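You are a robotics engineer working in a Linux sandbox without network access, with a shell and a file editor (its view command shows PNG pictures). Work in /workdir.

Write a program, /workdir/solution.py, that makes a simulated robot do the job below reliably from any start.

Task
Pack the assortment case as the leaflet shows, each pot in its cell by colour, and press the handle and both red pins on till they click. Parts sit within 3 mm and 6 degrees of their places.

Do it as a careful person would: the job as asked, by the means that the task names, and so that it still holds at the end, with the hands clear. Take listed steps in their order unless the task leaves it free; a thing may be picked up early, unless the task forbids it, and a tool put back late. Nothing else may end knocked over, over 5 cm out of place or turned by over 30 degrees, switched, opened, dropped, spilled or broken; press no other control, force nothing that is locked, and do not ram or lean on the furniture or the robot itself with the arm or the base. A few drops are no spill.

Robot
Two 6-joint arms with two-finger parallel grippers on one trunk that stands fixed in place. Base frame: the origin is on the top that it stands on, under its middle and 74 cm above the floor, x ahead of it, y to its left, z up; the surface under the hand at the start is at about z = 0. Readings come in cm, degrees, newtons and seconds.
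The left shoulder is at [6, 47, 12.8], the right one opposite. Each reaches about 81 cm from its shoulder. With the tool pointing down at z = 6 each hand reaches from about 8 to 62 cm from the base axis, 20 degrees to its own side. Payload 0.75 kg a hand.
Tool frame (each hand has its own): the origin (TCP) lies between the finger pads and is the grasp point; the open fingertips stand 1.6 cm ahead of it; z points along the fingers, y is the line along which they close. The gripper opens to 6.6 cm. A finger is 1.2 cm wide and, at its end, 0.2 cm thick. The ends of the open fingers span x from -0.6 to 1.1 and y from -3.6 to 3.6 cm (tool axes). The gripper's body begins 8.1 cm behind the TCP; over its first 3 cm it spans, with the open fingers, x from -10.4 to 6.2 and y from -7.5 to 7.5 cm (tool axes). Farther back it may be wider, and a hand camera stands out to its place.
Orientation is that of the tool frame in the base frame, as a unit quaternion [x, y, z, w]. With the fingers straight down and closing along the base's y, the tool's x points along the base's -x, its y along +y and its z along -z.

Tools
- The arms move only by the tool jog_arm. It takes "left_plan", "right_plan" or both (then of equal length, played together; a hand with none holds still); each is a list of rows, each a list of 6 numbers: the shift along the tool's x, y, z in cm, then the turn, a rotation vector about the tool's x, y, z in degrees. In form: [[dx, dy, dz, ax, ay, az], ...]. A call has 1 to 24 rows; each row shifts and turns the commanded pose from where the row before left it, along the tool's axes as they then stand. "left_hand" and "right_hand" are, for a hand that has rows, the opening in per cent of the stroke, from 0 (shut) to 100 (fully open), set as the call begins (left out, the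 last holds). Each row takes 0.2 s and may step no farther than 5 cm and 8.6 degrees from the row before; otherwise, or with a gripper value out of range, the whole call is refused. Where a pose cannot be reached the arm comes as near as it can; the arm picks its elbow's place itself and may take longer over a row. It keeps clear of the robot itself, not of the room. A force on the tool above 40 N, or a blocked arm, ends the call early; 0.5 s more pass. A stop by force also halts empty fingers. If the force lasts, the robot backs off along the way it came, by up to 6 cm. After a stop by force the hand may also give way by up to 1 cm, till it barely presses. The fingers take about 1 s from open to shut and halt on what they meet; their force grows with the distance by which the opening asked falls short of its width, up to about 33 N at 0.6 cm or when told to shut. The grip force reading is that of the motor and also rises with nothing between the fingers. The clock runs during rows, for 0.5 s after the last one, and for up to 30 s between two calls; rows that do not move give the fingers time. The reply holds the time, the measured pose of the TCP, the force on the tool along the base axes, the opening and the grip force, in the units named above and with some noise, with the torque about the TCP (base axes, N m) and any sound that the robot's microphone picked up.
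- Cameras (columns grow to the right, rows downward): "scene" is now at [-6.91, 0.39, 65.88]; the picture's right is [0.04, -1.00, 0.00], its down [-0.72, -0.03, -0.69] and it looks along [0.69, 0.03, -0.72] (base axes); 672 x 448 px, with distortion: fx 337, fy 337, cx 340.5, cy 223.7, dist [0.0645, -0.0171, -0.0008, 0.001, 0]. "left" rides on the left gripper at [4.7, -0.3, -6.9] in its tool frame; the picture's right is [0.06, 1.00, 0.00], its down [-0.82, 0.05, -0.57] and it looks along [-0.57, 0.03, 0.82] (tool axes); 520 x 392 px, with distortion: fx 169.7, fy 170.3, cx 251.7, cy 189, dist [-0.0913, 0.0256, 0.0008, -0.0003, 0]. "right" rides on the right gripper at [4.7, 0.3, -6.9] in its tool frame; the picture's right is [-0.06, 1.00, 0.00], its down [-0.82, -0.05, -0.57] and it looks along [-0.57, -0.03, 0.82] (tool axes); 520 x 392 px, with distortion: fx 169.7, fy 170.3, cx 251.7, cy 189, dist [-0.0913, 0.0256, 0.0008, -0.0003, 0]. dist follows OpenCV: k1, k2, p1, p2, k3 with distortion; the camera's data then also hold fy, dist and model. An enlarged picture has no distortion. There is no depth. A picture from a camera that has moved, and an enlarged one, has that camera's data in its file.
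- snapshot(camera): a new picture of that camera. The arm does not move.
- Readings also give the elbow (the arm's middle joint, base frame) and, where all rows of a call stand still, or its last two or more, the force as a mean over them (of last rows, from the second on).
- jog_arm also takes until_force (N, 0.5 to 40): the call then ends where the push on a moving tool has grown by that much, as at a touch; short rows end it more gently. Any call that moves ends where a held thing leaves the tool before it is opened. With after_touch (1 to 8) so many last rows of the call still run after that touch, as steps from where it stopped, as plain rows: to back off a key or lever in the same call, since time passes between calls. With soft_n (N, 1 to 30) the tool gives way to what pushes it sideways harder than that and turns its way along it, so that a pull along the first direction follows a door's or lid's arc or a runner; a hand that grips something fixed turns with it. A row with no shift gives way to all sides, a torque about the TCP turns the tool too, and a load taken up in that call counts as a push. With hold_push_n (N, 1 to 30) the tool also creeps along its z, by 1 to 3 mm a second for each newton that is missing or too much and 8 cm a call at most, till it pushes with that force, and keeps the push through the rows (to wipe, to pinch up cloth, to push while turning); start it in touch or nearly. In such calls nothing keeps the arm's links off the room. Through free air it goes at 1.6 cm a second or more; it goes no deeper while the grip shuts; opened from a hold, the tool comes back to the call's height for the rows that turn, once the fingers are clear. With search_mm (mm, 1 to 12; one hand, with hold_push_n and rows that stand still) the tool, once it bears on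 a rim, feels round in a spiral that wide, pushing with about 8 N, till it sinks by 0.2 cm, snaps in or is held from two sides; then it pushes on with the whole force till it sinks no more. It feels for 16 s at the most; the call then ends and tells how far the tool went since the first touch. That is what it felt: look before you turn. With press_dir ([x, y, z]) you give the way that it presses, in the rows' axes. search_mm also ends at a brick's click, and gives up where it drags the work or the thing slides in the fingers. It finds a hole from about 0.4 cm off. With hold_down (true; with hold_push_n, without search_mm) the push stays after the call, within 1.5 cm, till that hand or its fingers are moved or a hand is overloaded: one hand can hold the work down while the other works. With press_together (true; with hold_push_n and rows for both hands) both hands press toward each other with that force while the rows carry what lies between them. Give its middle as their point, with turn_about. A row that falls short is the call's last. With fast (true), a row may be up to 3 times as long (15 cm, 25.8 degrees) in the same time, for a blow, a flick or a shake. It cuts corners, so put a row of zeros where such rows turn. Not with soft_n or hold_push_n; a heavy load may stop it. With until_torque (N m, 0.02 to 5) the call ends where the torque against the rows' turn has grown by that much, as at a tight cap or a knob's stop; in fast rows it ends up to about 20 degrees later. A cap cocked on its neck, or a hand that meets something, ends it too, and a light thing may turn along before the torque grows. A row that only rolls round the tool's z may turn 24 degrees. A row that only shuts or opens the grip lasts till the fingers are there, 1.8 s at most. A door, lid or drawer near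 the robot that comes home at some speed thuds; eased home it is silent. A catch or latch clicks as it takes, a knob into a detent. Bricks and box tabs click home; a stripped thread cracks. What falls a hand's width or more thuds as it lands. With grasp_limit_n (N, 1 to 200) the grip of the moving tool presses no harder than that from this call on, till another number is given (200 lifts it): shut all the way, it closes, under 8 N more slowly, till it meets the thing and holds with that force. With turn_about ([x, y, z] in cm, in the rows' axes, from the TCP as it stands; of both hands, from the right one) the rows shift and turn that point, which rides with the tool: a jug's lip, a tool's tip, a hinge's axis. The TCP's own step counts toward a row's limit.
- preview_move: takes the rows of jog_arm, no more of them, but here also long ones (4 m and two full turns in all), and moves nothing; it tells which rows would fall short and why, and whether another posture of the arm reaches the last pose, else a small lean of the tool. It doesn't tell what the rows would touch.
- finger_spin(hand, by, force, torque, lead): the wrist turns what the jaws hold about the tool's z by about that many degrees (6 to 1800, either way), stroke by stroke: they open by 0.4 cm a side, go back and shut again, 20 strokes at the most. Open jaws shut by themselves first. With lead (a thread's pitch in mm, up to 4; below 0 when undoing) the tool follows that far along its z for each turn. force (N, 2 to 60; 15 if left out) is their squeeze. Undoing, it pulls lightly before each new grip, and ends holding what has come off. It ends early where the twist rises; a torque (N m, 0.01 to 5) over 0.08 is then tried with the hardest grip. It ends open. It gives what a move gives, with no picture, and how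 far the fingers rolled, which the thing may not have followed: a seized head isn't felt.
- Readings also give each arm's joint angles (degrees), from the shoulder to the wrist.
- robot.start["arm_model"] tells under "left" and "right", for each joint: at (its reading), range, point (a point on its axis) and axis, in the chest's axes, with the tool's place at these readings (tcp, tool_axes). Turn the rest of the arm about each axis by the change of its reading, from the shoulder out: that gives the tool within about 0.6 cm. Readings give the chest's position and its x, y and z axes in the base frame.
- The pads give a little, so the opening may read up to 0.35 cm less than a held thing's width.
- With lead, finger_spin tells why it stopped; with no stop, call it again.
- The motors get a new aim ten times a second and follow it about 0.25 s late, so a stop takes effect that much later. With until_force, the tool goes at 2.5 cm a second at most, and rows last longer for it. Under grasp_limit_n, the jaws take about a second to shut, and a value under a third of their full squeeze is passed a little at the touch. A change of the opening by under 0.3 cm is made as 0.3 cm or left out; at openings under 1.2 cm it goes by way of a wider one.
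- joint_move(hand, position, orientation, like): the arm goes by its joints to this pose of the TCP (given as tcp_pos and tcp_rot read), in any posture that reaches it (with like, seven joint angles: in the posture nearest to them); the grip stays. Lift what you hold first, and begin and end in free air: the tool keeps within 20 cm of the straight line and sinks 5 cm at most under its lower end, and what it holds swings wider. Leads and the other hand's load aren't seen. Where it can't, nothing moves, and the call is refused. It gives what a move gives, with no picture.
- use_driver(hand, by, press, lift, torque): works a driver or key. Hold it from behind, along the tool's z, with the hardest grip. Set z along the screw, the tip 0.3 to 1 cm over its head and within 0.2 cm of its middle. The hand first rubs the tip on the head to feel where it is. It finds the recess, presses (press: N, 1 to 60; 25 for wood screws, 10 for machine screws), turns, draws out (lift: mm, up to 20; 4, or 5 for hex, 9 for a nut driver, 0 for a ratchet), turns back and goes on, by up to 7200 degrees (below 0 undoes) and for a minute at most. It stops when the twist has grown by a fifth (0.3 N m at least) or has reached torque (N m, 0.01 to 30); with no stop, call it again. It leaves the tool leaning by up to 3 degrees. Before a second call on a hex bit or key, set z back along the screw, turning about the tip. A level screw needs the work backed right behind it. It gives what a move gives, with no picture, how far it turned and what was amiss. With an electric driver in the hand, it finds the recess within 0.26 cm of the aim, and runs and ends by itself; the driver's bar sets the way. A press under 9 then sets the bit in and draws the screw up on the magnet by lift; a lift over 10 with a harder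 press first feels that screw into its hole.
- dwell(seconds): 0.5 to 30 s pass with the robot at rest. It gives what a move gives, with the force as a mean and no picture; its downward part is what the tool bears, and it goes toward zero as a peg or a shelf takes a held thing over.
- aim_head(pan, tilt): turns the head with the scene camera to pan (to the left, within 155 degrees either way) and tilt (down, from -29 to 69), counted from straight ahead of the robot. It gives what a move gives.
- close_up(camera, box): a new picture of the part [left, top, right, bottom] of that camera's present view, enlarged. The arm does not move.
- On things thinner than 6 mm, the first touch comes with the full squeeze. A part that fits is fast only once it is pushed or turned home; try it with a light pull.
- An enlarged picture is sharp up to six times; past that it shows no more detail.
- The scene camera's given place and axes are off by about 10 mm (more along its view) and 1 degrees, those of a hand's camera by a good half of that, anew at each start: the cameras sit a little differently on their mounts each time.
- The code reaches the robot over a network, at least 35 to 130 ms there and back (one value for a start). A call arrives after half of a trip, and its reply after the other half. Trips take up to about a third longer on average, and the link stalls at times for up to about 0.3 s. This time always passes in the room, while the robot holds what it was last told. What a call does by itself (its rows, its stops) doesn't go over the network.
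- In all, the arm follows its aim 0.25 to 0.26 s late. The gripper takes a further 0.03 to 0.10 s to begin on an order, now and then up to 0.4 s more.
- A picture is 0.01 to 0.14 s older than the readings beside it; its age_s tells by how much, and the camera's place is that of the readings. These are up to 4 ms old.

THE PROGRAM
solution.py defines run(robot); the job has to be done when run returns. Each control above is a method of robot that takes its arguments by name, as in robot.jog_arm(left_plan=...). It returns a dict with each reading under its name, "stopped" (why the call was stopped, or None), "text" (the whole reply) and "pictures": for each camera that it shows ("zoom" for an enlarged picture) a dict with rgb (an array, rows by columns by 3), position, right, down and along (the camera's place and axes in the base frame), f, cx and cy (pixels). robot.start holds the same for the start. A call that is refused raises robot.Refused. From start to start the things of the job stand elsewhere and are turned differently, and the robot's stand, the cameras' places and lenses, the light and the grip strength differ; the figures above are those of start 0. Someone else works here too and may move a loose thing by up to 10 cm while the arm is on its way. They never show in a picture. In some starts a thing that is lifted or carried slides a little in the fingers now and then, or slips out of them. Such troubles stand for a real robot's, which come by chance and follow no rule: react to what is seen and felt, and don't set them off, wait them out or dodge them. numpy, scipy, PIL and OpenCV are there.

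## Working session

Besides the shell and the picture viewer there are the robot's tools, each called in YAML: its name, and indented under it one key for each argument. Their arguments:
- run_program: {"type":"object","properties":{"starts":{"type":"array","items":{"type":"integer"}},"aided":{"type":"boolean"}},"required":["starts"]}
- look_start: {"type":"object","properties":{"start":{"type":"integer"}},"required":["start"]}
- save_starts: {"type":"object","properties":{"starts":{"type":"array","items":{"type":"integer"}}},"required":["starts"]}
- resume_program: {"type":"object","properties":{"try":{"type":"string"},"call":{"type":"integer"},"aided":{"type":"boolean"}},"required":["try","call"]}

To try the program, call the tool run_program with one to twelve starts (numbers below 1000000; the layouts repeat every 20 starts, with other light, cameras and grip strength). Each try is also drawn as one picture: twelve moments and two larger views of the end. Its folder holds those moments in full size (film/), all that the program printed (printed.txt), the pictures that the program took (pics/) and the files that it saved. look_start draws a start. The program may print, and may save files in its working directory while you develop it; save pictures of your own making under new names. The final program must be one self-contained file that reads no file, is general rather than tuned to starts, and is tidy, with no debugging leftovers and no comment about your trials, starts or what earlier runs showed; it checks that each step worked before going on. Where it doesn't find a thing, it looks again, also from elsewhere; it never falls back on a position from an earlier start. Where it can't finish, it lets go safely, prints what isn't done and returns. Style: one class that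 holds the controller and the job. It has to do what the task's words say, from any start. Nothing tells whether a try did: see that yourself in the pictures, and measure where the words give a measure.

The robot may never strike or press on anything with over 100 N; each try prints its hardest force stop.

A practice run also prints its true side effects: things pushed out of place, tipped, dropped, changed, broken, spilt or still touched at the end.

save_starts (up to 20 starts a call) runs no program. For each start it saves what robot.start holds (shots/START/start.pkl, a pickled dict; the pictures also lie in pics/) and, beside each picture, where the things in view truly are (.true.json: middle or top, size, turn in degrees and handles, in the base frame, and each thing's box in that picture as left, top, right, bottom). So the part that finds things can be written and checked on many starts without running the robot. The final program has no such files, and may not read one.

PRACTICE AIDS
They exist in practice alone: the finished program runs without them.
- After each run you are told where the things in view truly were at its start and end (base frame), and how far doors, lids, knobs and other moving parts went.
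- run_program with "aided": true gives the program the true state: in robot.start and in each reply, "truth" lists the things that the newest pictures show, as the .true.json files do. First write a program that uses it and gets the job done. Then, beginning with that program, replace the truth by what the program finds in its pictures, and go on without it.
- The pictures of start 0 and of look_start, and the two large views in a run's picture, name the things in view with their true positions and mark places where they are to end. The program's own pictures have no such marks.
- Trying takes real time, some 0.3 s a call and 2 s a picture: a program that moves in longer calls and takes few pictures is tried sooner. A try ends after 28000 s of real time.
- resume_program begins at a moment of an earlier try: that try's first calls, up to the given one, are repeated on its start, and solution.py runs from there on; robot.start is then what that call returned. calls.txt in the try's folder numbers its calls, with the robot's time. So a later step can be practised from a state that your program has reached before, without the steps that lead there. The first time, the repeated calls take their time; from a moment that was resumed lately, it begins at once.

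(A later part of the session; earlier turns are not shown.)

```bash
cd /workdir && cat src/50_plan.py src/70_job.py dev/hooks.py dev/e3.py
```

```text
    # ------------------------------------------------------------------ keeping clear, and choosing grasps

    @staticmethod
    def hand_balls(opening):
        """Points on a hand, each with the room that it should keep: none at the fingertips."""
        balls = [(4.9, 0, -7.2, 1.8), (0, 0, -14, 5), (0, 0, -20, 5), (-7.5, 0, -12, 4.5)]
        for z in (1.5, 1.1, 0.7, 0.3, -0.2, -0.8, -1.5, -2.3, -3.2, -4.2, -5.2, -6.5):
            low, high, inner, outer = (np.interp(-z, -FINGER[:, 0], FINGER[:, k]) for k in range(1, 5))
            balls += [(x, side * (opening / 2 + y), z, 0.04 * (1.5 - z))
                      for x in np.linspace(low, high, 4) for y in (inner, outer) for side in SIDES]
        balls += [(x, y, z, 1.3) for x in np.linspace(-2.4, 5.4, 5) for y in np.linspace(-7, 7, 8) for z in (-8.8, -11)]
        balls += [(x, y, -8.8, 1.3) for x in (-4.3, -6.2, -8, -9.8) for y in (-2.4, 0, 2.4)]
        return np.array(balls)

    def distance(self, points, ignore=()):
        """How far points lie from the nearest solid, up to about 7 cm; negative inside one."""
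        result = np.full(len(points), 7.0)
        for name, shape in self.shapes.items():
            if any(self.rides_on(name, frame) for frame in ignore):
                continue
            local = carry(inverse(self.where(name)), points).astype(np.float32)
            near = np.flatnonzero((np.abs(local - shape["middle"]) < shape["half"] + 7).all(1))
            local, planes, rods = local[near].T, shape["planes"], shape["rods"][:, :, None]
            blocks = (planes[:, :, :3] @ local - planes[:, :, 3:]).max(1)
            radial = np.hypot(local[0] - rods[:, 0], local[1] - rods[:, 1]) - rods[:, 4]
            rounds = np.maximum(radial, np.maximum(rods[:, 2] - local[2], local[2] - rods[:, 3]))
            result[near] = np.minimum(result[near], np.vstack([blocks, rounds]).min(0))
        return result

    def clearance(self, hand, q, opening, ignore=(), load=None):
        """The room left around the hand, its forearm and its load, for each row of joint angles."""
        balls = self.hand_balls(opening)
        if load:
            points = carry(self.frames[load][1], self.shapes[load]["edges"][::6, :3])
            balls = np.vstack([balls, np.column_stack([points, np.zeros(len(points))])])
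        elbow, wrist, tool = self.true_chain(hand, q)
        points = balls[:, :3] @ np.swapaxes(tool[:, :3, :3], 1, 2) + tool[:, None, :3, 3]
        forearm = np.linspace(elbow[:, :3, 3], wrist[:, :3, 3], 7, axis=1)
        points, room = np.concatenate([points, forearm], 1), np.r_[balls[:, 3], np.full(7, 5.0)]
        own = [hand, f"{hand} forearm", f"{hand} upper arm"]
        return (self.distance(points.reshape(-1, 3), own + list(ignore)).reshape(len(q), -1) - room).min(1)

    @staticmethod
    def strain(q, reserve=0):
        """What it costs an arm to take rows of joint angles: more near its limits, and inf beyond."""
        margin = np.degrees(np.minimum(q - JOINT_LIMITS[0], JOINT_LIMITS[1] - q)) - reserve
        cost = 0.5 * np.exp(-np.maximum(margin, 0) / 8).sum(-1) + 0.08 * q[..., 3] ** 2 + 0.02 * q[..., 5] ** 2
        return np.where(margin.min(-1) > 0, cost, np.inf)

    def arm_shapes(self):
        return [name for name in self.shapes if name.startswith(HANDS) and not name.endswith("stand")]

    @staticmethod
    def spins(turns):
        return hinge(2, np.arange(turns) * 2 * np.pi / turns, 0)

    def site_costs(self, hand, name, T, holds, gape):
        """For each grasp, the best tool pose on a part that has the pose T, and what that costs."""
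        turns, ignore = KINDS[self.parts[name]].turns, [name] + self.arm_shapes()
        poses = T @ self.spins(turns) @ np.array([hold.pose for hold in holds])[:, None]
        q, tilt = self.joints_for(hand, poses), np.degrees(np.arccos(np.clip(-poses[..., 2, 2], -1, 1)))
        slack = -3 if name in self.held.values() and len(holds) == 1 else 0
        cost = self.strain(q, slack) + self.strain(self.joints_for(hand, backed(poses, 5)), slack) + (tilt / 30) ** 2
        cost[tilt > 65] = np.inf
        for k, hold in enumerate(holds):
            fit, extra = np.flatnonzero(cost[k] < cost[k].min() + 2.5), np.full(turns, np.inf)
            if len(fit):
                room = self.clearance(hand, q[k, fit], hold.width + gape, ignore)
                extra[fit] = np.where(room > -0.2, 2 * np.maximum(0.8 - room, 0) ** 2 + 20 * np.maximum(-room, 0), np.inf)
            cost[k] += extra
        return poses[np.arange(len(holds)), cost.argmin(1)], cost.min(1)

    def spare_site(self, name):
        """A free place in front of the board, in reach of both hands, where a part can be stood."""
        middle = self.where("base")[1, 3]
        spots = np.array([(x, middle + y, 2.5) for y in (0, -6, 6, -12, 12) for x in (-12, -15)])
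        ring = [(x, y, 0) for x in (-2.5, 0, 2.5) for y in (-5, 0, 5)]
        room = [self.distance(spot + ring, ["table", name] + self.arm_shapes()).min() for spot in spots]
        return Site("table", pose(spots[np.argmax(np.minimum(room, 2))] * (1, 1, 0)))

    def endings(self, hand, name, holds, sites):
        """For each grasp, what it costs to put a part down at the best of some sites, and that site."""
        best = [(np.inf, None, False)] * len(holds)
        for (frame, T), onward in sites:
            poses, costs = self.site_costs(hand, name, self.where(frame) @ T, holds, 0.7)
            for k, hold in enumerate(holds):
                if costs[k] + hold.cost + onward < best[k][0] and (hold.final or onward):
                    turned = inverse(self.where(frame)) @ poses[k] @ inverse(hold.pose)
                    best[k] = costs[k] + hold.cost + onward, Site(frame, turned), not onward
        return best

    def route(self, name, site):
        """The best way to get a part to a site: directly, from hand to hand, or by a spare place."""
        kind, sites, starts = KINDS[self.parts[name]], [(site, 0)], {}
        for hand in HANDS:
            if self.held[hand] == name:
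                hold = self.grasp[hand]._replace(pose=inverse(self.frames[name][1]))
                starts[hand] = [hold], [None], np.zeros(1)
            elif name not in self.held.values():
                starts[hand] = kind.grasps, *self.site_costs(hand, name, self.where(name), kind.grasps, GAPE)

        def direct():
            return min((Route(costs[k] + cost, hand, holds[k], picks[k], None, *ending)
                        for hand, (holds, picks, costs) in starts.items()
                        for k, (cost, *ending) in enumerate(self.endings(hand, name, holds, sites))),
                       key=lambda route: route.cost)

        best = direct()
        if best.cost > DETOUR and self.parts[name].endswith(("pot", "handle")) and "lid" not in name:
            spare = self.spare_site(name)
            onward = min(np.min(self.site_costs(hand, name, spare.pose, kind.grasps, GAPE)[1] + [
                ending[0] for ending in self.endings(hand, name, kind.grasps, sites)]) for hand in HANDS)
            sites.append((spare, DETOUR + onward))
            best = direct()
        for hand, (holds, picks, costs) in starts.items():
            if costs.min() + DETOUR < best.cost and "lid" not in name:
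                best = self.passing_route(name, hand, holds, picks, costs, sites, best)
        return best

    def passing_route(self, name, giver, holds, picks, costs, sites, best):
        """A route with a meeting of the hands above the free table, if one beats the best so far."""
        kind, taker = KINDS[self.parts[name]], other(giver)
        endings = self.endings(taker, name, kind.grasps, sites)
        takes = [(hold._replace(pose=spin @ hold.pose), ending) for hold, ending in zip(kind.grasps, endings)
                 if ending[0] + costs.min() + DETOUR < best.cost for spin in self.spins(min(kind.turns, 12))]
        gives = np.flatnonzero(np.isfinite(costs))
        if not takes:
            return best
        meetings = np.tile(np.eye(4), (4000, 1, 1))
        meetings[:, :3, :3] = Rotation.from_quat(self.random.normal(size=(4000, 4))).as_matrix()
        meetings[:, :3, 3] = self.random.uniform((15, -10, 12), (27, 10, 19), (4000, 3)) - meetings[:, :3, :3] @ kind.anchor

        def effort(hand, tool):
            T = meetings @ tool
            return (self.strain(self.solve(hand, T), 5) + 0.5 * (1 + T[:, 2, 2]) ** 2).astype(np.float32)

        taking = np.array([effort(taker, hold.pose) + effort(taker, hold.pose @ pose(-9 * Z)) for hold, _ in takes])
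        options, count = [], max(2, min(200 // (len(gives) * len(takes)), 20))
        for k in gives:
            efforts = effort(giver, holds[k].pose) + taking / 2
            for (hold, ending), row in zip(takes, efforts):
                if np.linalg.norm((hold.pose - holds[k].pose) @ (0, 0, -11, 1)) > 16:
                    options += [(costs[k] + DETOUR + row[m] + ending[0], k, hold, self.where("base") @ meetings[m])
                                for m in np.argpartition(row, count)[:count]]
        for cost, k, hold, T in sorted(options, key=lambda option: option[0])[:1500]:
            if cost < best.cost and self.can_meet(name, giver, holds[k], taker, hold, T):
                return Route(cost, giver, holds[k], picks[k], (T, hold), None, False)
        return best

    def can_meet(self, name, giver, given, taker, taken, T):
        """Whether both hands have room to hold a part at pose T, and to come and go."""
        saved, room = (self.q[giver], self.opening[giver]), np.inf
        for back in (0, 6):
            self.q[giver] = self.joints_for(giver, T @ given.pose @ pose(-back * Z))
            self.opening[giver] = given.width + GAPE
            self.draw_arm(giver)
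            ways = T @ taken.pose @ np.array([pose(-far * Z) for far in ((0,) if back else (0, 3, 9))])
            room = min(room, self.clearance(taker, self.joints_for(taker, ways), taken.width + GAPE, [name]).min())
            if room > 0.2:
                own = self.clearance(giver, self.q[giver][None], given.width, [name] + self.arm_shapes())[0]
                room = min(room, own - 1, 1 - self.strain(self.q[giver]) / 10)
            if room <= 0.2:
                break
        self.q[giver], self.opening[giver] = saved
        self.draw_arm(giver)
        return room > 0.2

    def viewpoint(self, hand, T, distance=8):
        """A tool pose from which the hand's camera sees a frame's origin, from its x side if it can."""
        leans = [np.eye(3)] + [about(about(Z, way) @ X, tilt) for way in range(0, 360, 45) for tilt in (15, 30)]
        poses = np.array([pose(T[:3, 3], lean @ about(Z, yaw) @ DOWN) @ pose((0.4 * distance, 0, -distance))
                          for lean in leans for yaw in range(0, 360, 30)])
        q, sight = self.joints_for(hand, poses), unit((poses @ self.mount[hand])[:, :3, 3] - T[:3, 3])
        cost = self.strain(q) + 0.3 * np.linalg.norm(q - self.q[hand], axis=1) + 3 * (1 + poses[:, 2, 2])
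        cost += 6 * np.maximum(0.5 - np.abs(sight @ T[:3, 0]), 0)
        for k in np.argsort(cost)[:np.isfinite(cost).sum()]:
            if self.clearance(hand, q[k:k + 1], FULL_OPENING)[0] > 1.2:
                return poses[k]
        raise Trouble("there is no place to look from")

    def travel(self, hand, T, opening=None):
        """Takes the tool to a pose by its joints, lifting the arm on the way as far as it takes."""
        if not self.in_step[hand]:
            self.get_in_step(hand)
        start, goal = self.q[hand], self.joints_for(hand, T)
        if opening is not None and abs(opening - self.opening[hand]) > 0.15:
            self.grip(hand, opening)
        share = self.eased(max(np.degrees(np.abs(goal - start) * (1.5, 1.5, 1.2, 1, 1, 1)).max() / 5, 4))
        level, best = start + np.outer(share, goal - start), (-np.inf, None)
        for lift in np.radians([0, 2, 4, 7, 11, 16, 24]):
            path = level
            if lift:
                up = np.outer(self.eased(np.degrees(lift) / 2), -lift * np.eye(6)[1])
                path = np.vstack([start + up, level + up[-1], goal + up[-1] - up])
            room = self.clearance(hand, np.vstack([start, path]), self.opening[hand], load=self.held[hand])
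            way = np.r_[0, np.cumsum(np.linalg.norm(np.diff(np.vstack([start, path]), axis=0), axis=1))]
            wanted = np.minimum(np.minimum(room[0] + 3 * way, room[-1] + 3 * (way[-1] - way)) - 0.15, 0.9)
            best = max(best, ((room - wanted).min(), path), key=lambda pair: pair[0])
            if best[0] >= 0:
                break
        if best[0] < -0.8:
            raise Trouble("there is no clear way for the arm")
        if not self.follow(hand, best[1]) or apart(self.where(hand), T)[0] > 2:
            raise Trouble("the arm met something on its way")

    def rest_pose(self, hand):
        side = np.sign(self.shoulder[hand][1])
        return self.where("base") @ pose((22, side * 50, 20), DOWN)

    def park(self, hand):
        """Folds an arm back, out of the other's way and out of the scene camera's view of the kit."""
        if apart(self.where(hand), self.rest_pose(hand))[0] > 3:
            self.travel(hand, self.rest_pose(hand))

    # ------------------------------------------------------------------ the job

    def get_ready(self):
        """Finds the kit, reads the leaflet and learns the errors of cameras and arms.  Returns the colours."""
        for hand in HANDS:
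            self.park(hand)
        self.note(self.ask("aim_head", pan=0, tilt=55))
        self.find_kit()
        self.sharpen_scene_camera()
        colours = self.read_leaflet()
        self.kit.update(["long divider"] + 3 * ["short divider"] + [f"{colour} pot" for colour in colours])
        self.kit.update(["pin", "pin", "handle", "lid"])
        self.search()
        for hand, s in zip(HANDS, (1, -1)):
            self.travel(hand, pose((0, s * 14, 20), about(Z, -s * 45) @ DOWN))
            self.find_camera_mount(hand)
            self.grip(hand, FULL_OPENING)
            self.look(hand)
            for point, yaw, tilt in (((4, s * 24, 14), 40, 0), ((2, s * 12, 14), -100, 20), ((0, s * 18, 16), 0, -25)):
                self.travel(hand, pose(point, about(Z, s * yaw) @ about(Y, tilt) @ DOWN))
                self.look(hand)
            self.park(hand)
        return colours

    def steps(self, colours):
        """The leaflet's steps, in their order."""
        steps = [Step("the long divider", "long divider", Site("case", pose(FLOOR * Z)), self.fit_divider)]
        steps += [Step(f"short divider {k + 1}", "short divider", Site("case", pose((0, y, FLOOR), ACROSS)), self.fit_divider)
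                  for k, y in enumerate((-CELL, 0, CELL))]
        steps += [Step(f"the {colour} pot in cell {k + 1}", f"{colour} pot", Site("case", T), self.fit_pot)
                  for k, (colour, T) in enumerate(zip(colours, CELLS))]
        steps += [Step("the handle", "handle", Site("case", pose(3.6 * Z)), self.fit_handle),
                  Step("the lid", "lid with handle", Site("case", pose(LUG * Z)), self.fit_lid)]
        return steps + [Step(f"the {hand} pin", "pin", Site("case", pose((0, s * PIN_HOLE, PIN_FOOT))), self.fit_pin)
                        for hand, s in zip(HANDS, (1, -1))]

    def undone(self, steps):
        done = [step.title for step in self.seated.values()]
        return [step for step in steps if step.title not in done]

    def choose(self, kind, site):
        """A part of a kind that is not yet fitted: one in a hand, else the one nearest to the site."""
        if self.missing() and not any(self.held.values()) or kind not in self.parts.values():
            self.search(kind)
        names = [name for name in self.parts if self.parts[name] == kind and name not in self.seated]
        if not names:
            raise Trouble(f"no {kind} can be found")
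        point = (self.where(site.frame) @ site.pose)[:3, 3]
        name = min(names, key=lambda name: np.linalg.norm(self.middle(name) - point) * (name not in self.held.values()))
        self.make_sure(name)
        return name

    def strays(self):
        """The parts that lie in or on the case without being fitted."""
        return [name for name in self.parts if name not in self.seated and name not in self.held.values()
                and "lid" not in name and (np.abs(self.middle(name)[:2]) < (6, 12)).all()]

    def install(self, step):
        """Fits one part at its site."""
        site = Site(self.choose("lid", step.site), step.site.pose) if step.kind == "handle" else step.site
        name = self.choose(step.kind, site)
        for stray in set(self.strays()) - {name} if step.kind != "pin" else ():
            self.make_sure(stray)
            self.set_aside(stray)
            raise Trouble(f"the {stray} was in the way")
        step.fit(*self.fetch(name, site))
        self.seated[name] = step

    def recover(self):
        """Gets the hands up and away from the work after a step went wrong."""
        for hand in HANDS:
            if self.where(hand)[2, 3] < 13:
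                self.relax(hand)
                self.glide(hand, backed(self.where(hand), 3.5), 0.6, free=False)
        self.check_kit()

    def report(self, trouble):
        print(f"Trying again: {trouble}.")

    def work(self, steps):
        """Takes the steps in their order, and tries each again when something goes wrong."""
        tries, troubled = Counter(), False
        while self.undone(steps):
            step = self.undone(steps)[0]
            tries[step.title] += 1
            if tries[step.title] > 12:
                raise Trouble(f"{step.title} could not be fitted")
            try:
                if troubled:
                    self.recover()
                self.install(step)
                troubled = False
            except Trouble as trouble:
                self.report(trouble)
                troubled = True


# ---- development only
import pickle, time, traceback, copy, sys, os
np.set_printoptions(suppress=True,precision=2,linewidth=200)
LOG=open('log.txt','w')
def log(*a): print(*a,file=LOG,flush=True)
class Stop(Exception): pass
class Spy:
    def __init__(s,r):
        s.r=r; s.start=r.start; s.Refused=r.Refused; s.truth=r.start.get('truth') or []; s.n=0; s.calls=[]; s.t=0
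    def __getattr__(s,k):
        def f(**a):
            s.n+=1
            try: x=getattr(s.r,k)(**a)
            except s.r.Refused as e: log(s.n,'REFUSED',k,e); raise
            if x.get('truth'): s.truth=x['truth']
            s.t=x.get('t') or s.t
            s.calls.append((s.n,k,a,{q:(v if q!='pictures' else {c:{m:w for m,w in p.items() if m!='rgb'} for c,p in v.items()}) for q,v in x.items()}))
            extra=[l for l in x.get('text','').split('\n') if l and not l.startswith(('left','right','t:','chest','head pan','stops so far'))]
            if k in('snapshot','close_up'): extra=[l for l in extra if 'heard' in l]
            if x.get('stopped') or extra: log('  ',s.n,k,'stopped',x.get('stopped'),extra)
            return x
        return f
TRUE={'long divider':'long divider','short divider':'short divider','handle':'black case handle','lid':'clear case lid','lid with handle':'clear case lid','pin':'red locking pin',**{c+' pot':c+'-lidded pot' for c in CAPS}}
class Dev(Packer):
    def __init__(s,robot):
        s.states=[]; s.O=None; s.pics=[]; s.troubles=0
        super().__init__(Spy(robot))
        t=[x for x in s.robot.truth if x['name']=='long divider']
        if t: s.O=np.array(t[0]['centre'])-[15.8,25.5,2.3]
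    def state(s):
        d={k:v for k,v in s.__dict__.items() if k not in('robot','states','shapes','reply','pics','troubles','pictures')}
        d['grasp']={h:tuple(g) for h,g in s.grasp.items()}; d['seated']={n:(x.title,x.kind,tuple(x.site),None) for n,x in s.seated.items()}
        return copy.deepcopy(d)
    def err(s,name):
        if s.O is None: return ''
        c=s.middle(name) if 'with' not in name else carry(s.where(name),2.25*Z); t=[x for x in s.robot.truth if x['name']==TRUE.get(s.parts.get(name),'assortment case')]
        if not t: return 'no truth'
        x=min(t,key=lambda x:np.linalg.norm(np.array(x['centre'])-s.O-c)); T=s.where(name)
        return f"est-true {c-(np.array(x['centre'])-s.O)} true {np.array(x['centre'])-s.O} yaw {x['yaw']}/{np.degrees(np.arctan2(T[1,1],T[0,1])):.1f} tilt {x['tilt']}/{np.degrees(np.arccos(min(T[2,2],1))):.1f}"
    def picture(s,*a,**k):
        p=super().picture(*a,**k); p['n']=s.robot.n; s.pics=s.pics[-3:]+[p]; return p
    def draw(s,pic,names,tag):
        im=pic['rgb'].astype(np.uint8); pr=s.probes(pic,[n for n in names if n in s.shapes])
        if len(pr['solid']):
            o,w=s.edge_hits(pic,pr,np.full(len(pr['solid']),4.)); ok=((np.abs(o)<1.5)&(w>0.25)).any(1)
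            for p,g in zip(pr['pixels'].round().astype(int),ok): im[p[1],p[0]]=(0,255,0) if g else (255,0,255)
        cv2.putText(im,f"{pic['n']} {tag}",(4,14),0,.5,(255,255,0),1); os.makedirs('o',exist_ok=True); cv2.imwrite(f"o/{pic['n']:04d}.jpg",im[:,:,::-1],[1,92])
    def fit(s,*a,**k):
        r=super().fit(*a,**k); s.match=r[1]; return r
    def look(s,hand,parts=(),scene=False,**k):
        s.states.append((s.robot.n,(hand,parts,scene),s.state())); T=s.where(hand); t=time.process_time()
        seen=super().look(hand,parts,scene,**k); m=s.match; marks=[n for n in m if n not in parts]
        log(s.robot.n,'look',hand,'at',s.where(hand)[:3,3],'corr %.2f %.2f'%apart(T,s.where(hand)),'marks',np.round(sum(m[n] for n in marks)),'cpu %.1f'%(time.process_time()-t))
        for n in parts: log('     ',n,np.round(m.get(n,0)),{True:'',False:'UNSEEN',None:'HIDDEN'}[seen[n]],s.err(n))
        for p in s.pictures: s.draw(p,[n for n in m if n!=p.get('skip')],' '.join(parts))
        return seen
    def reconsider(s,name,poses,doubt):
        sc=[]; f=s.fit; T=s.where(name)
        def g(*a):
            r=f(*a); sc.append((round(r[1][name][2]),)+tuple(np.round(apart(T,s.where(name)),2))); return r
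        s.fit=g; r=super().reconsider(name,poses,doubt); del s.fit
        log('      recon',sc[0][0],' '.join('%d(%.2f,%.0f)'%x for x in sc[1:]),'MOVED '+s.err(name) if r else ''); return r
    def settle(s,hand,T,P,*a):
        n=s.robot.n; E=lambda:(carry(s.where(hand),P)-carry(T,P)).mean(0); e=E(); super().settle(hand,T,P,*a); log(s.robot.n,'settle',s.robot.n-n,'from',e,'to',E(),'%.2f'%apart(s.where(hand),T)[1])
    def bear_down(s,hand,q,n):
        T=s.where(hand); r=super().bear_down(hand,q,n); log(s.robot.n,'bear',n,'moved',s.where(hand)[:3,3]-T[:3,3],'F',s.reply[hand+'_force'],'w',s.opening[hand],'CLICK'*s.clicked); return r
    def route(s,name,site):
        t=time.process_time(); s.states.append((s.robot.n,('route',name,tuple(site)),s.state())); r=super().route(name,site)
        if not np.isfinite(r.cost): log('NO ROUTE',name); return r
        log('ROUTE',name,'%.2f'%r.cost,r.hand,carry(r.grasp.pose,PAD),r.grasp.pose[:3,2],'meet' if r.meeting else 'final' if r.final else 'spare','cpu %.1f'%(time.process_time()-t))
        if r.meeting: log('   meet at',r.meeting[0][:3,3],'giver z',(r.meeting[0]@r.grasp.pose)[:3,2],'taker z',(r.meeting[0]@r.meeting[1].pose)[:3,2],carry(r.meeting[1].pose,PAD),r.meeting[1].pose[:3,2])
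        return r
    def misfit(s,name,site):
        r=super().misfit(name,site)
        if name not in s.held.values(): log('   misfit',name,np.array(r))
        return r
    def lower(s,hand,site,*a):
        r=super().lower(hand,site,*a); log(s.robot.n,'lowered to',np.array(s.misfit(s.held[hand],site))); return r
    def gather(s,pics):
        old=set(s.parts); s.states.append((s.robot.n,'gather',s.state())); t=time.process_time(); super().gather(pics)
        log(s.robot.n,'gather: missing',s.missing(),'cpu %.1f'%(time.process_time()-t))
        for n in s.parts:
            if n not in old and np.linalg.norm(s.doubt[n][:3])>.3: log('     new',n,s.err(n))
    def spot_loose(s,kind,pics,*a):
        if len(pics)>1: s.states.append((s.robot.n,('spot',kind,[p['n'] for p in pics],a),s.state()))
        t=time.process_time(); T=super().spot_loose(kind,pics,*a)
        if len(pics)>1:
            if T is None: log(s.robot.n,'two views:',kind,'NOT FOUND')
            else:
                n=s.add_part(kind,T,spread(1,1)); log(s.robot.n,'two views:',kind,s.err(n),'cpu %.1f'%(time.process_time()-t))
                for p in pics: s.draw(p,[n],kind)
                s.drop_part(n)
        return T
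    def lay_down(s,hand):
        log(s.robot.n,'lay_down',s.held[hand]); super().lay_down(hand)
    def report(s,t):
        log(s.robot.n,'!!!! TROUBLE',t); print(s.robot.n,t); s.troubles+=1
        if s.troubles>MOST: raise Stop()
    def install(s,step):
        log('=====',step.title,'call',s.robot.n,'t',s.robot.t); super().install(step)
    def glide(s,hand,T,*a,**k):
        r=super().glide(hand,T,*a,**k); log(s.robot.n,'glide',hand,'err',s.where(hand)[:3,3]-T[:3,3],'%.2f'%apart(s.where(hand),T)[1],'F',s.reply[hand+'_force'],'w',s.opening[hand]); return r
    def travel(s,hand,T,*a,**k):
        r=super().travel(hand,T,*a,**k); log(s.robot.n,'travel',hand,T[:3,3],'err',s.where(hand)[:3,3]-T[:3,3],'q',np.degrees(s.q[hand]).round()); return r
    def grip(s,hand,o):
        super().grip(hand,o); log(s.robot.n,'grip',hand,round(o,2),'->',s.opening[hand],s.reply[hand+'_gripper_force'])
    def save(s):
        s.states.append((s.robot.n,None,s.state()))
        pickle.dump(dict(states=s.states,calls=s.robot.calls,start={k:v for k,v in s.robot.start.items()}),open('dev.pkl','wb'))
def run(robot):
    p=Dev(robot); t=time.time()
    try: trial(p)
    except Stop: pass
    except Exception: log(traceback.format_exc()); print(traceback.format_exc()[-600:])
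    log('END calls',p.robot.n,'sim t',p.robot.t,'real',round(time.time()-t),'cpu',round(time.process_time())); p.save()
def trial(p):
    colours=p.get_ready(); log(colours)
    try: p.work(p.steps(colours)[PART])
    except Trouble as t: log('GAVE UP',t); print('GAVE UP',t); return
    for h in HANDS: p.park(h)
PART=slice(12,None); MOST=4
```

```bash
cd /workdir && cat src/60_hands.py; cat dev/mock.py dev/off.py /tmp/s.py /tmp/tv.py
```

```text
    # ------------------------------------------------------------------ taking, passing and releasing parts

    def attach(self, name, parent):
        T = self.where(name)
        self.place(name, T if parent is None else inverse(self.where(parent)) @ T, parent)

    def loosen(self, name, shift, degrees):
        """Allows for a part to have shifted and turned."""
        self.doubt[name] = widen(self.doubt[name], self.leeway(name, shift, degrees))

    def find_again(self, hand, name, also=(), scene=True):
        """Looks at a part, with a wider search if need be.  Returns False if it is clearly not there."""
        seen = self.look(hand, [name, *also], scene)[name]
        if seen is False and not scene:
            return self.find_again(hand, name, also)
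        return seen is not False or self.reconsider(name, [self.frames[name][1]], self.leeway(name, 0.6, 9))

    def lose(self, name, why="is not where it should be"):
        """Forgets where a part is, so that it will be searched for."""
        for hand in HANDS:
            if self.held[hand] == name and self.opening[hand] > SHUT:
                self.lay_down(hand)
            elif self.held[hand] == name:
                self.held[hand] = None
        self.seated.pop(name, None)
        self.lost_at = self.middle(name)
        self.drop_part(name)
        raise Trouble(f"the {name} {why}")

    def holding(self, hand):
        """Whether the fingers are held apart by about the width of the part."""
        width = self.grasp[hand].width
        return max(width - 0.6, SHUT) < self.opening[hand] < width + 0.5

    def hold(self, hand, name, aim):
        """Notes that the fingers have shut on a part, which they set square and midway between them."""
        shut = self.where(hand) @ pose(PAD)
        twist = gap(self.where(name) @ aim @ pose(PAD), shut) * (1, 0, 1, 0, 1, 0)
        self.place(name, pose(PAD) @ inverse(nudge(twist)) @ pose(-PAD) @ inverse(aim), hand)
        self.as_taken[hand] = self.frames[name][1], self.leeway(name, (0.08, 0.05, 0.08), (1, 0.8, 1), shut)
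        self.held = {hand: name, other(hand): None}
        self.seated.pop(name, None)

    def watch(self, hand, also=(), scene=True):
        """Checks that the hand still has its part, and finds how it sits in the fingers now."""
        name, (before, doubt) = self.held[hand], self.as_taken[hand]
        self.frames[name], self.doubt[name] = (hand, before), doubt
        seen = self.look(hand, [name, *also], scene)[name]
        swings = [pose(PAD, about(Y, angle)) @ pose(-PAD) @ before for angle in (0, 20, -20, 45, -45, 75, -75)]
        slide = self.leeway(name, (0.5, 0.05, 0.5), (1.5, 7, 1.5), self.where(hand) @ pose(PAD))
        if self.reconsider(name, swings if seen is False else swings[:1], slide):
            self.as_taken[hand] = self.frames[name][1], self.doubt[name]
        elif seen is False:
            self.lose(name)

    def close_in(self, hand, name, grasp, aim, approach):
        """Brings the open fingers round a part, steering by its picture, and shuts them."""
        self.glide(hand, approach(self.where(name) @ aim, 1.8))
        if not self.find_again(hand, name, scene=False):
            self.lose(name)
        self.glide(hand, self.where(name) @ aim, 0.7)
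        self.settle(hand, self.where(name) @ aim, [PAD], 0.2)
        if apart(self.where(hand), self.where(name) @ aim)[0] > 0.6:
            raise Trouble(f"the fingers do not get round the {name}")
        if grasp.width == 2.4:
            self.bear_down(hand, self.joints_for(hand, raised(self.where(name) @ aim, -0.15)), 2)
        self.grasp[hand] = grasp
        self.grip(hand, 0)
        if not self.holding(hand):
            self.grip(hand, grasp.width + GAPE)
            self.loosen(name, 0.5, 8)
            raise Trouble(f"the fingers missed the {name}")
        self.hold(hand, name, aim)

    def take(self, hand, name, grasp, T):
        """Picks up a part with the tool at about pose T, unless a closer look calls for another grasp."""
        self.park(other(hand))
        aim = inverse(self.where(name)) @ T
        self.travel(hand, backed(T, 5), grasp.width + GAPE)
        self.loosen(name, (0.15, 0.15, 0.01), (0.2, 0.2, 1.5))
        if not self.find_again(hand, name, scene=np.linalg.norm(self.doubt[name][:3]) > 0.45):
            self.lose(name)
        far, angle = apart(T, self.where(name) @ aim)
        if far > 0.8 or angle > 8:
            return
        self.close_in(hand, name, grasp, aim, backed)
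        self.glide(hand, raised(self.where(hand), 3.5), free=False)
        self.watch(hand)

    def hand_over(self, giver, name, T, grasp):
        """Holds a part at pose T for the other hand to take with a grasp."""
        taker = other(giver)

        def drawn_back(tool, distance):
            return tool @ pose(-distance * Z)

        self.travel(giver, T @ inverse(self.frames[name][1]))
        self.watch(giver)
        self.travel(taker, drawn_back(self.where(name) @ grasp.pose, 9), grasp.width + GAPE)
        self.look(taker)
        self.glide(taker, drawn_back(self.where(name) @ grasp.pose, 4.5))
        self.loosen(name, 0.08, 0.5)
        if not self.find_again(taker, name, scene=False):
            self.glide(taker, drawn_back(self.where(taker), 5))
            raise Trouble(f"the {taker} hand does not see the {name}")
        try:
            self.close_in(taker, name, grasp, grasp.pose, drawn_back)
        except Trouble:
            self.glide(taker, drawn_back(self.where(taker), 7), free=False)
            raise
        self.grip(giver, self.grasp[giver].width + GAPE)
        self.glide(giver, drawn_back(self.where(giver), 6))
        self.park(giver)
        self.watch(taker)

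    def release(self, hand, frame):
        """Lets go of the held part, which then belongs to a frame, and draws the hand back."""
        name = self.held[hand]
        self.attach(name, frame)
        self.held[hand] = None
        self.grip(hand, self.opening[hand] + 0.9)
        self.glide(hand, backed(self.where(hand), 4), 0.7, free=False)
        self.loosen(name, 0.2, 3)

    def lay_down(self, hand):
        """Lets go of the held part on the free table, the same way up if the arm allows it."""
        name = self.held[hand]
        spot, inside = self.spare_site(name).pose[:3, 3], self.frames[name][1]
        points = np.vstack([carry(inside, self.shapes[name]["edges"][::4, :3]), self.hand_balls(self.opening[hand])[:, :3]])
        poses = np.concatenate([self.spins(24) @ pose(rotation=R) for R in (self.where(hand)[:3, :3], DOWN)])
        for T in poses:
            T[:3, 3] = np.r_[(spot - carry(T @ inside, self.shapes[name]["middle"]))[:2], 0.25 - carry(T, points)[:, 2].min()]
        q = self.joints_for(hand, poses)
        cramped = np.maximum(0.2 - self.clearance(hand, q, self.opening[hand], ["table"], name), 0)
        T = poses[np.argmin(self.strain(q) + np.repeat([0, 2], 24) + 5 * cramped)]
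        self.travel(hand, raised(T, 4))
        self.glide(hand, T, 0.5, free=False, until_force=15)
        self.release(hand, None)
        self.loosen(name, 0.5, 8)

    def set_aside(self, name):
        """Moves a part to the free table with any grasp; if none gets at it, a part that hems it in."""
        near = [part for part in self.parts if self.parts[part].endswith(("pot", "pin")) and part != name]
        near.sort(key=lambda part: np.linalg.norm(self.middle(part) - self.middle(name)))
        for part in [name] + near[:2]:
            holds = KINDS[self.parts[part]].grasps
            options = [(cost, hand, hold, T) for hand in HANDS
                       for hold, T, cost in zip(holds, *self.site_costs(hand, part, self.where(part), holds, GAPE))]
            cost, hand, hold, T = min(options, key=lambda option: option[0])
            if np.isfinite(cost) and not any(self.held.values()):
                self.take(hand, part, hold, T)
                break
        for hand in HANDS:
            if self.held[hand]:
                self.lay_down(hand)

    def fetch(self, name, site):
        """Gets a part into a hand that can fit it at a site.  Returns the hand, and the site turned to suit it."""
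        for _ in range(8):
            route = self.route(name, site)
            if not np.isfinite(route.cost):
                self.set_aside(name)
                break
            elif self.held[route.hand] != name:
                self.take(route.hand, name, route.grasp, route.pick)
            elif route.meeting:
                self.hand_over(route.hand, name, *route.meeting)
            elif route.final:
                return route.hand, route.site
            else:
                self.stand(route.hand, route.site, 3)
        raise Trouble(f"no grasp serves for the {name}")

    # ------------------------------------------------------------------ fitting parts

    def aim(self, hand, site, height=0.0):
        """The tool pose that has the held part at a height above a site."""
        return raised(self.where(site.frame) @ site.pose, height) @ inverse(self.frames[self.held[hand]][1])

    def misfit(self, name, site):
        """How far a part's foot is across from a site and above it, and by how many degrees it leans."""
        D = inverse(self.where(site.frame) @ site.pose) @ self.where(name)
        return np.hypot(D[0, 3], D[1, 3]), D[2, 3], np.degrees(np.arccos(np.clip(D[2, 2], -1, 1)))

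    def arrive(self, hand, site, height, also=()):
        """Carries the held part to a height above a site."""
        self.travel(hand, self.aim(hand, site, height))
        self.watch(hand, also)

    def line_up(self, hand, site, height, tolerance=0.07, also=()):
        """Holds the part at a height right above a site, as the pictures show it."""
        name = self.held[hand]
        reach = self.shapes[name]["half"][1] * (KINDS[self.parts[name]].turns == 2)
        self.glide(hand, self.aim(hand, site, height), 0.7)
        for _ in range(3):
            before = self.aim(hand, site, height)
            self.watch(hand, also)
            feet = carry(self.frames[name][1], np.outer(SIDES, reach * Y))
            self.settle(hand, self.aim(hand, site, height), feet, tolerance)
            if apart(before, self.aim(hand, site, height))[0] < 0.25:
                break

    def lower(self, hand, site, most=8, enough=0.04):
        """Lowers the held part till it is down or bears some newtons.  Returns how high it still is."""
        name = self.held[hand]
        T = raised(self.where(hand), -self.misfit(name, site)[1])
        self.glide(hand, raised(T, enough - 0.14), 0.3, free=False)
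        for newtons in range(2, most + 1, 3):
            if self.misfit(name, site)[1] < enough:
                break
            self.bear_down(hand, self.joints_for(hand, T), newtons)
        self.relax(hand)
        return self.misfit(name, site)[1]

    def stand(self, hand, site, height):
        """Stands the held part on a site, coming down from a height."""
        name, tolerance = self.held[hand], 0.07 if site.frame == "case" else 0.3
        self.arrive(hand, site, height)
        self.line_up(hand, site, 0.9, 2 * tolerance)
        self.glide(hand, self.aim(hand, site, 0.25), 0.3, free=False)
        self.settle(hand, self.aim(hand, site, 0.25), [self.frames[name][1][:3, 3]], tolerance)
        if self.misfit(name, site)[1] > 0.6:
            raise Trouble(f"the {name} does not go down")
        self.release(hand, site.frame)
        self.place(name, pose(np.r_[self.frames[name][1][:2, 3], site.pose[2, 3]], site.pose[:3, :3]), site.frame)
        self.doubt[name] = self.leeway(name, (0.25, 0.25, 0.02), (0.2, 0.2, 3))
        if not self.find_again(hand, name):
            self.lose(name)

    def fit_pot(self, hand, site):
        name = self.held[hand]
        self.stand(hand, site, 5.8)
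        across, height, lean = self.misfit(name, site)
        if across > 0.2 or height > 0.25 or lean > 4:
            raise Trouble(f"the {name} stands askew in its cell")

    def fit_divider(self, hand, site):
        """Puts the far end of a divider into its slot first, and slides it to the wall before levelling it."""
        name = self.held[hand]
        half, depth = self.shapes[name]["half"][1], RIM - FLOOR
        way = -np.sign(carry(inverse(self.frames[name][1]), PAD)[1])

        def slanted(drop, slide):
            return Site(site.frame, site.pose @ pose(way * slide * Y, about(X, -way * np.degrees(drop / half))))

        self.arrive(hand, slanted(0.45, -0.12), depth + 2.5)
        self.line_up(hand, slanted(0.45, -0.12), depth + 0.45 + 0.45)
        for drop, slide, height in ((0.45, -0.12, depth - 0.25), (0.45, 0.25, depth - 0.25), (0.3, 0.2, depth - 1), (0, 0, 1)):
            self.glide(hand, self.aim(hand, slanted(drop, slide), height), 0.3, free=False)
            if self.misfit(name, site)[1] > height + 0.5:
                raise Trouble(f"the {name} does not enter its slots")
        if self.lower(hand, site) > 0.3:
            raise Trouble(f"the {name} does not go down")
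        self.release(hand, site.frame)
        self.inspect(hand, name)
        across, height, lean = self.misfit(name, site)
        if across > 0.3 or height > 0.2 or abs(self.where(name)[2, 1]) * half > 0.25:
            raise Trouble(f"the {name} sits askew")

    def inspect(self, hand, name):
        """Looks at a part from its side."""
        self.travel(hand, self.viewpoint(hand, self.where(name) @ pose(self.shapes[name]["middle"])), FULL_OPENING)
        self.loosen(name, 0.2, 4)
        if not self.find_again(hand, name):
            self.lose(name)

    def push(self, hand, most):
        """Pushes down harder and harder, till there is a click or the fingers slide."""
        q = self.joints_for(hand, raised(self.where(hand), -0.1))
        for newtons in range(8, most + 1, 3):
            height = self.where(hand)[2, 3]
            if self.clicked or not self.bear_down(hand, q, newtons) or self.where(hand)[2, 3] < height - 0.35:
                break
        self.relax(hand)

    def tamp(self, hand, name):
        """Presses a part home with the shut fingertips on its top."""
        self.release(hand, "case")
        if not self.find_again(hand, name):
            self.lose(name)
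        top = 2 * self.shapes[name]["middle"][2] * Z
        holds = [hold._replace(pose=hold.pose @ pose(-0.7 * Z)) for hold in grasps(X, [top], (0, 10, 20, 30), 0)]
        poses, costs = self.site_costs(hand, name, self.where(name), holds, 0)
        aim = inverse(self.where(name)) @ poses[costs.argmin()]
        self.travel(hand, raised(self.where(name) @ aim, 1.5), 0)
        self.look(hand, [name], True)
        self.settle(hand, raised(self.where(name) @ aim, 0.8), [PAD + 0.7 * Z], 0.1)
        self.glide(hand, raised(self.where(name) @ aim, -0.1), 0.3, free=False)
        self.push(hand, 32)
        self.glide(hand, raised(self.where(hand), 4), 0.7, free=False)
        self.loosen(name, 0.2, 3)

    def press_home(self, hand, site):
        """Presses the held part onto a site till it clicks; by its top if it slides in the fingers."""
        name, self.clicked = self.held[hand], False
        self.lower(hand, site, 5)
        if not self.clicked:
            self.push(hand, 23)
        if not self.clicked:
            self.watch(hand)
            across, height, lean = self.misfit(name, site)
            if across > 0.25 or height > 0.7 or lean > 6:
                raise Trouble(f"the {name} does not go on")
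            self.tamp(hand, name)
        if not self.clicked:
            raise Trouble(f"the {name} does not click")

    def fit_handle(self, hand, site):
        name, lid = self.held[hand], site.frame
        self.arrive(hand, site, 3.5, [lid])
        if not self.find_again(hand, lid):
            self.lose(lid)
        self.line_up(hand, site, 1.3, also=[lid])
        self.press_home(hand, site)
        whole = self.add_part("lid with handle", self.where(lid), spread(0.15, 1.5))
        self.kit.subtract(["handle", "lid"])
        self.kit["lid with handle"] += 1
        for part in (name, lid):
            self.drop_part(part)
        if self.held[hand]:
            self.held[hand] = whole
            self.place(whole, self.as_taken[hand][0] @ pose(-3.6 * Z), hand)
            self.as_taken[hand] = self.frames[whole][1], self.leeway(whole, 0.15, 1.5, self.where(hand) @ pose(PAD))
            self.glide(hand, raised(self.where(hand), 2.5), 0.5, free=False)
            self.watch(hand)

    def fit_lid(self, hand, site):
        name = self.held[hand]
        self.arrive(hand, site, 4.2)
        self.line_up(hand, site, RIM - LUG + 0.5)
        if self.lower(hand, site) > 0.25:
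            raise Trouble("the lid does not go down")
        self.release(hand, site.frame)
        self.inspect(hand, name)
        across, height, lean = self.misfit(name, site)
        if across > 0.25 or height > 0.2 or lean > 1.5:
            raise Trouble("the lid sits askew")

    def fit_pin(self, hand, site):
        name = self.held[hand]
        self.arrive(hand, site, 5)
        self.line_up(hand, site, 1.9 + 0.4)
        self.press_home(hand, site)
        if self.held[hand]:
            self.release(hand, site.frame)
        if not self.find_again(hand, name):
            self.lose(name)
        across, height, lean = self.misfit(name, site)
        if across > 0.3 or height > 0.25 or lean > 5:
            raise Trouble(f"the {name} sits askew")
import sys,inspect as I; sys.path.insert(0,'/workdir/dev')
from off import *
class M(Packer):
    def send(s,hand,commands,**o):
        s.rows+=len(commands); s.q[hand]=np.array(commands[-1]); s.draw_arm(hand); return True
    def get_in_step(s,h): pass
    def grip(s,h,o): s.opening[h]=o if o>0 else s.grasp[h].width-.1; s.draw_arm(h)
    def look(s,h,parts=(),scene=False):
        s.npic+=1+bool(scene)
        for n in parts: s.doubt[n]=spread(.05,.5)
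        return dict.fromkeys(parts,True)
    def make_sure(s,n): pass
    def reconsider(s,*a): return False
    def bear_down(s,*a): s.clicked=True; return True
    def report(s,t): print('   TROUBLE',t); raise SystemExit if s.stop else t
    def route(s,name,site):
        t=time.process_time(); r=super().route(name,site)
        if not np.isfinite(r.cost): print('NO ROUTE',name)
        elif name not in s.held.values() or not r.final:
            tl=lambda T:'%.0f'%np.degrees(np.arccos(-T[2,2]))
            print('  ',name,'%.1f'%r.cost,r.hand,'pick',tl(r.pick) if r.pick is not None else '-','meet %s %s'%(tl(r.meeting[0]@r.grasp.pose),tl(r.meeting[0]@r.meeting[1].pose)) if r.meeting else ('put ' if r.final else 'spare ')+tl(s.where(r.site.frame)@r.site.pose@r.grasp.pose),'cpu %.1f'%(time.process_time()-t)) if s.verbose or not r.final or r.cost>2 else 0
        return r
for a in sys.argv[1:]:
    s,dy=(a+':0').split(':')[:2]
    r=Run('008_start'+s); p=r.at(99,M); ks=sorted(r.files); p.place('neighbour',pose(),None,NEIGHBOUR); p.verbose=0; p.stop=0
    p.robot.k=ks[6]-1; colours=p.read_leaflet(); pics=[r.pic(p,k) for k in ks[4:6]]
    p.kit.update({'long divider':1,'short divider':3,'red pot':2,'yellow pot':2,'green pot':2,'blue pot':2,'pin':2,'handle':1,'lid':1})
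    p.picture=lambda cam,pt,w: min(pics,key=lambda q:np.linalg.norm(p.project(q,pt)-(336,224))); p.gather(pics)
    for n in p.parts:
        T=p.where(n); low=carry(T,p.shapes[n]['edges'][:,:3])[:,2].min()
        if low<0: p.place(n,raised(T,-low))
    p.place('base',pose(-float(dy)*Y)@p.where('base')); p.rows=p.npic=0
    for h in HANDS: p.lag[h]*=0; p.lag_doubt[h]*=0; p.draw_arm(h)
    packer.FRICTION[:]=1e-9; packer.GEAR_LOSS[:]=0
    print('==',a,inverse(p.where('base'))[:3,3]); t=time.time()
    for st in p.steps(colours):
        try: p.install(st)
        except Trouble as e: import traceback; print('FAILED',st[0],[f.name for f in traceback.extract_tb(e.__traceback__)]); break
    print('   rows',p.rows,'pics',p.npic,'t %.0f'%(time.time()-t))
import sys,glob,pickle,copy,json,time; sys.path.insert(0,'/workdir/dev')
from packer import *
import packer
from mont import mont
np.set_printoptions(suppress=True,precision=2,linewidth=220)
class Run:
    def __init__(s,run):
        s.dir=sorted(glob.glob('/workdir/runs/%s*'%run))[0]; s.D=pickle.load(open(s.dir+'/dev.pkl','rb')); s.calls={c[0]:c for c in s.D['calls']}
        fs=sorted((f for f in glob.glob(s.dir+'/pics/*.png') if '/000_' not in f),key=lambda f:int(f.split('/')[-1].split('_')[0]))
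        ns=[c[0] for c in s.D['calls'] if c[3].get('pictures')]; s.files=dict(zip(ns,fs[-len(ns):]))
    def reply(s,n):
        r=dict(s.calls[n][3])
        if r.get('pictures'):
            r['pictures']={c:dict(p,rgb=cv2.imread(s.files[n])[:,:,::-1].copy()) for c,p in r['pictures'].items()}
        return r
    def at(s,n,cls=Packer):
        """the packer as it was at the last saved state with call number <= n; its robot replays from there"""
        m,info,st=[x for x in s.D['states'] if x[0]<=n][-1]; run=s
        class R:
            start=s.D['start']; k=m; Refused=KeyError
            def __getattr__(r,name):
                def f(**a):
                    r.k+=1; assert run.calls[r.k][1]==name,(r.k,run.calls[r.k][1],name); return run.reply(r.k)
                return f
        p=cls(R()); f0=p.frames; p.__dict__.update(copy.deepcopy(st)); p.info=info; p.grasp={h:Grasp(*g) for h,g in p.grasp.items()}; p.seated={n:Step(x[0],x[1],Site(*x[2]),None) for n,x in p.seated.items()}; p.frames={**f0,**p.frames}
        for name in p.frames:
            so={'board':BOARD,'case':CASE,'leaflet':LEAFLET,'neighbour':NEIGHBOUR}.get(name) or (KINDS[p.parts[name]].solids if name in p.parts else None)
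            if so: p.shapes[name]=p.prepare(so)
        return p
    def pic(s,p,n):
        p.robot.k=n-1; k,a=s.calls[n][1:3]
        return Packer.picture(p,a['camera']) if k=='snapshot' else Packer.picture(p,a['camera'],(0,0,0))
def overlay(v,pic,names,k=1,crop=None):
    im=cv2.resize(pic['rgb'].astype(np.uint8),None,fx=k,fy=k,interpolation=cv2.INTER_CUBIC)
    pr=v.probes(pic,names)
    if len(pr['solid']):
        o,w=v.edge_hits(pic,pr,np.full(len(pr['solid']),4.))
        ok=((np.abs(o)<1.5)&(w>0.25)).any(1)
        for p,g in zip(pr['pixels'],ok):
            q=((p+.5)*k-.5).round().astype(int); im[q[1]:q[1]+1+(k>1),q[0]:q[0]+1+(k>1)]=(0,255,0) if g else (255,0,255)
    if crop is not None:
        c=(v.project(pic,crop[0])*k).astype(int); w,h=crop[1:]; c=np.clip(c,(w//2,h//2),(im.shape[1]-w//2,im.shape[0]-h//2)); im=im[c[1]-h//2:c[1]+h//2,c[0]-w//2:c[0]+w//2]
    return im
import sys; sys.path.insert(0,'/workdir/dev')
from off import *
ims=[]
NAMES={'long divider':'long divider','short divider':'short divider','handle':'black case handle','lid':'clear case lid','pin':'red locking pin',**{c+' pot':c+'-lidded pot' for c in CAPS}}
for s in map(int,sys.argv[1:]):
    r=Run('008_start%d'%s); p=r.at(99); ks=sorted(r.files); p.place('neighbour',pose(),None,NEIGHBOUR)
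    truth=r.D['start']['truth']+[x for c in r.D['calls'] for x in c[3].get('truth') or []]
    O=np.array([x for x in truth if x['name']=='long divider'][0]['centre'])-[15.8,25.5,2.3]
    p.robot.k=ks[6]-1; p.read_leaflet(); print(s)
    pics=[r.pic(p,k) for k in ks[4:6]]
    p.kit.update({'long divider':1,'short divider':3,'red pot':2,'yellow pot':2,'green pot':2,'blue pot':2,'pin':2,'handle':1,'lid':1})
    t=time.time()
    def nearest(cam,pt,w): return min(pics,key=lambda q:np.linalg.norm(p.project(q,pt)-(336,224)))
    p.picture=nearest; p.gather(pics); print('   missing',p.missing(),'t %.1f'%(time.time()-t))
    for name,kind in p.parts.items():
        c=p.middle(name); T=p.where(name)
        x=min([x for x in truth if x['name']==NAMES[kind]],key=lambda x:np.linalg.norm(np.array(x['centre'])-O-c)); e=c-(np.array(x['centre'])-O)
        tilt=np.degrees(np.arccos(min(T[2,2],1)))
        if np.linalg.norm(e)>.25 or abs(tilt-x['tilt'])>3 or x['tilt']>5: print('  ',name,c,'err',e,'tilt %.0f/%d'%(tilt,x['tilt']))
import sys; sys.path.insert(0,'/workdir/dev')
from off import *
class P(Packer):
    def try_pose(s,kind,T,doubt,pics):
        f=s.fit; m=[]
        def g(*a): r=f(*a); m.append(list(r[1].values())[0]); return r
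        s.fit=g; sc,T2=super().try_pose(kind,T,doubt,pics); del s.fit
        sh=s.prepare(KINDS[kind].solids)
        print(carry(T,4.35*Z),T[:3,2],'->',carry(T2,4.35*Z),T2[:3,2],round(sc),m[0],[s.support(p,sh,T2) for p in pics]); return sc,T2
r=Run('011_start1'); p=r.at(268,P); print(p.info); p.look(*p.info)
pics=[p.pictures[1],dict(p.pictures[2],frame='scene camera')]
T0=p.where('yellow pot 1'); p.drop_part('yellow pot 1')
t=time.time(); T=p.spot_loose('yellow pot',pics,[T0]); print(time.time()-t)
print(carry(T,2.5*Z),np.degrees(np.arccos(T[2,2])),'true [ 2.  -7.7  4.1] 46')
n=p.add_part('yellow pot',T,spread(.3,3))
V=lambda q,k: cv2.resize(np.uint8(q['votes'][...,k]*100+128),None,fx=2,fy=2,interpolation=0)[...,None].repeat(3,2)
mont([overlay(p,q,[n],1) for q in pics]+[V(q,JAR) for q in pics],'/tmp/a.png',2,scale=1)
```

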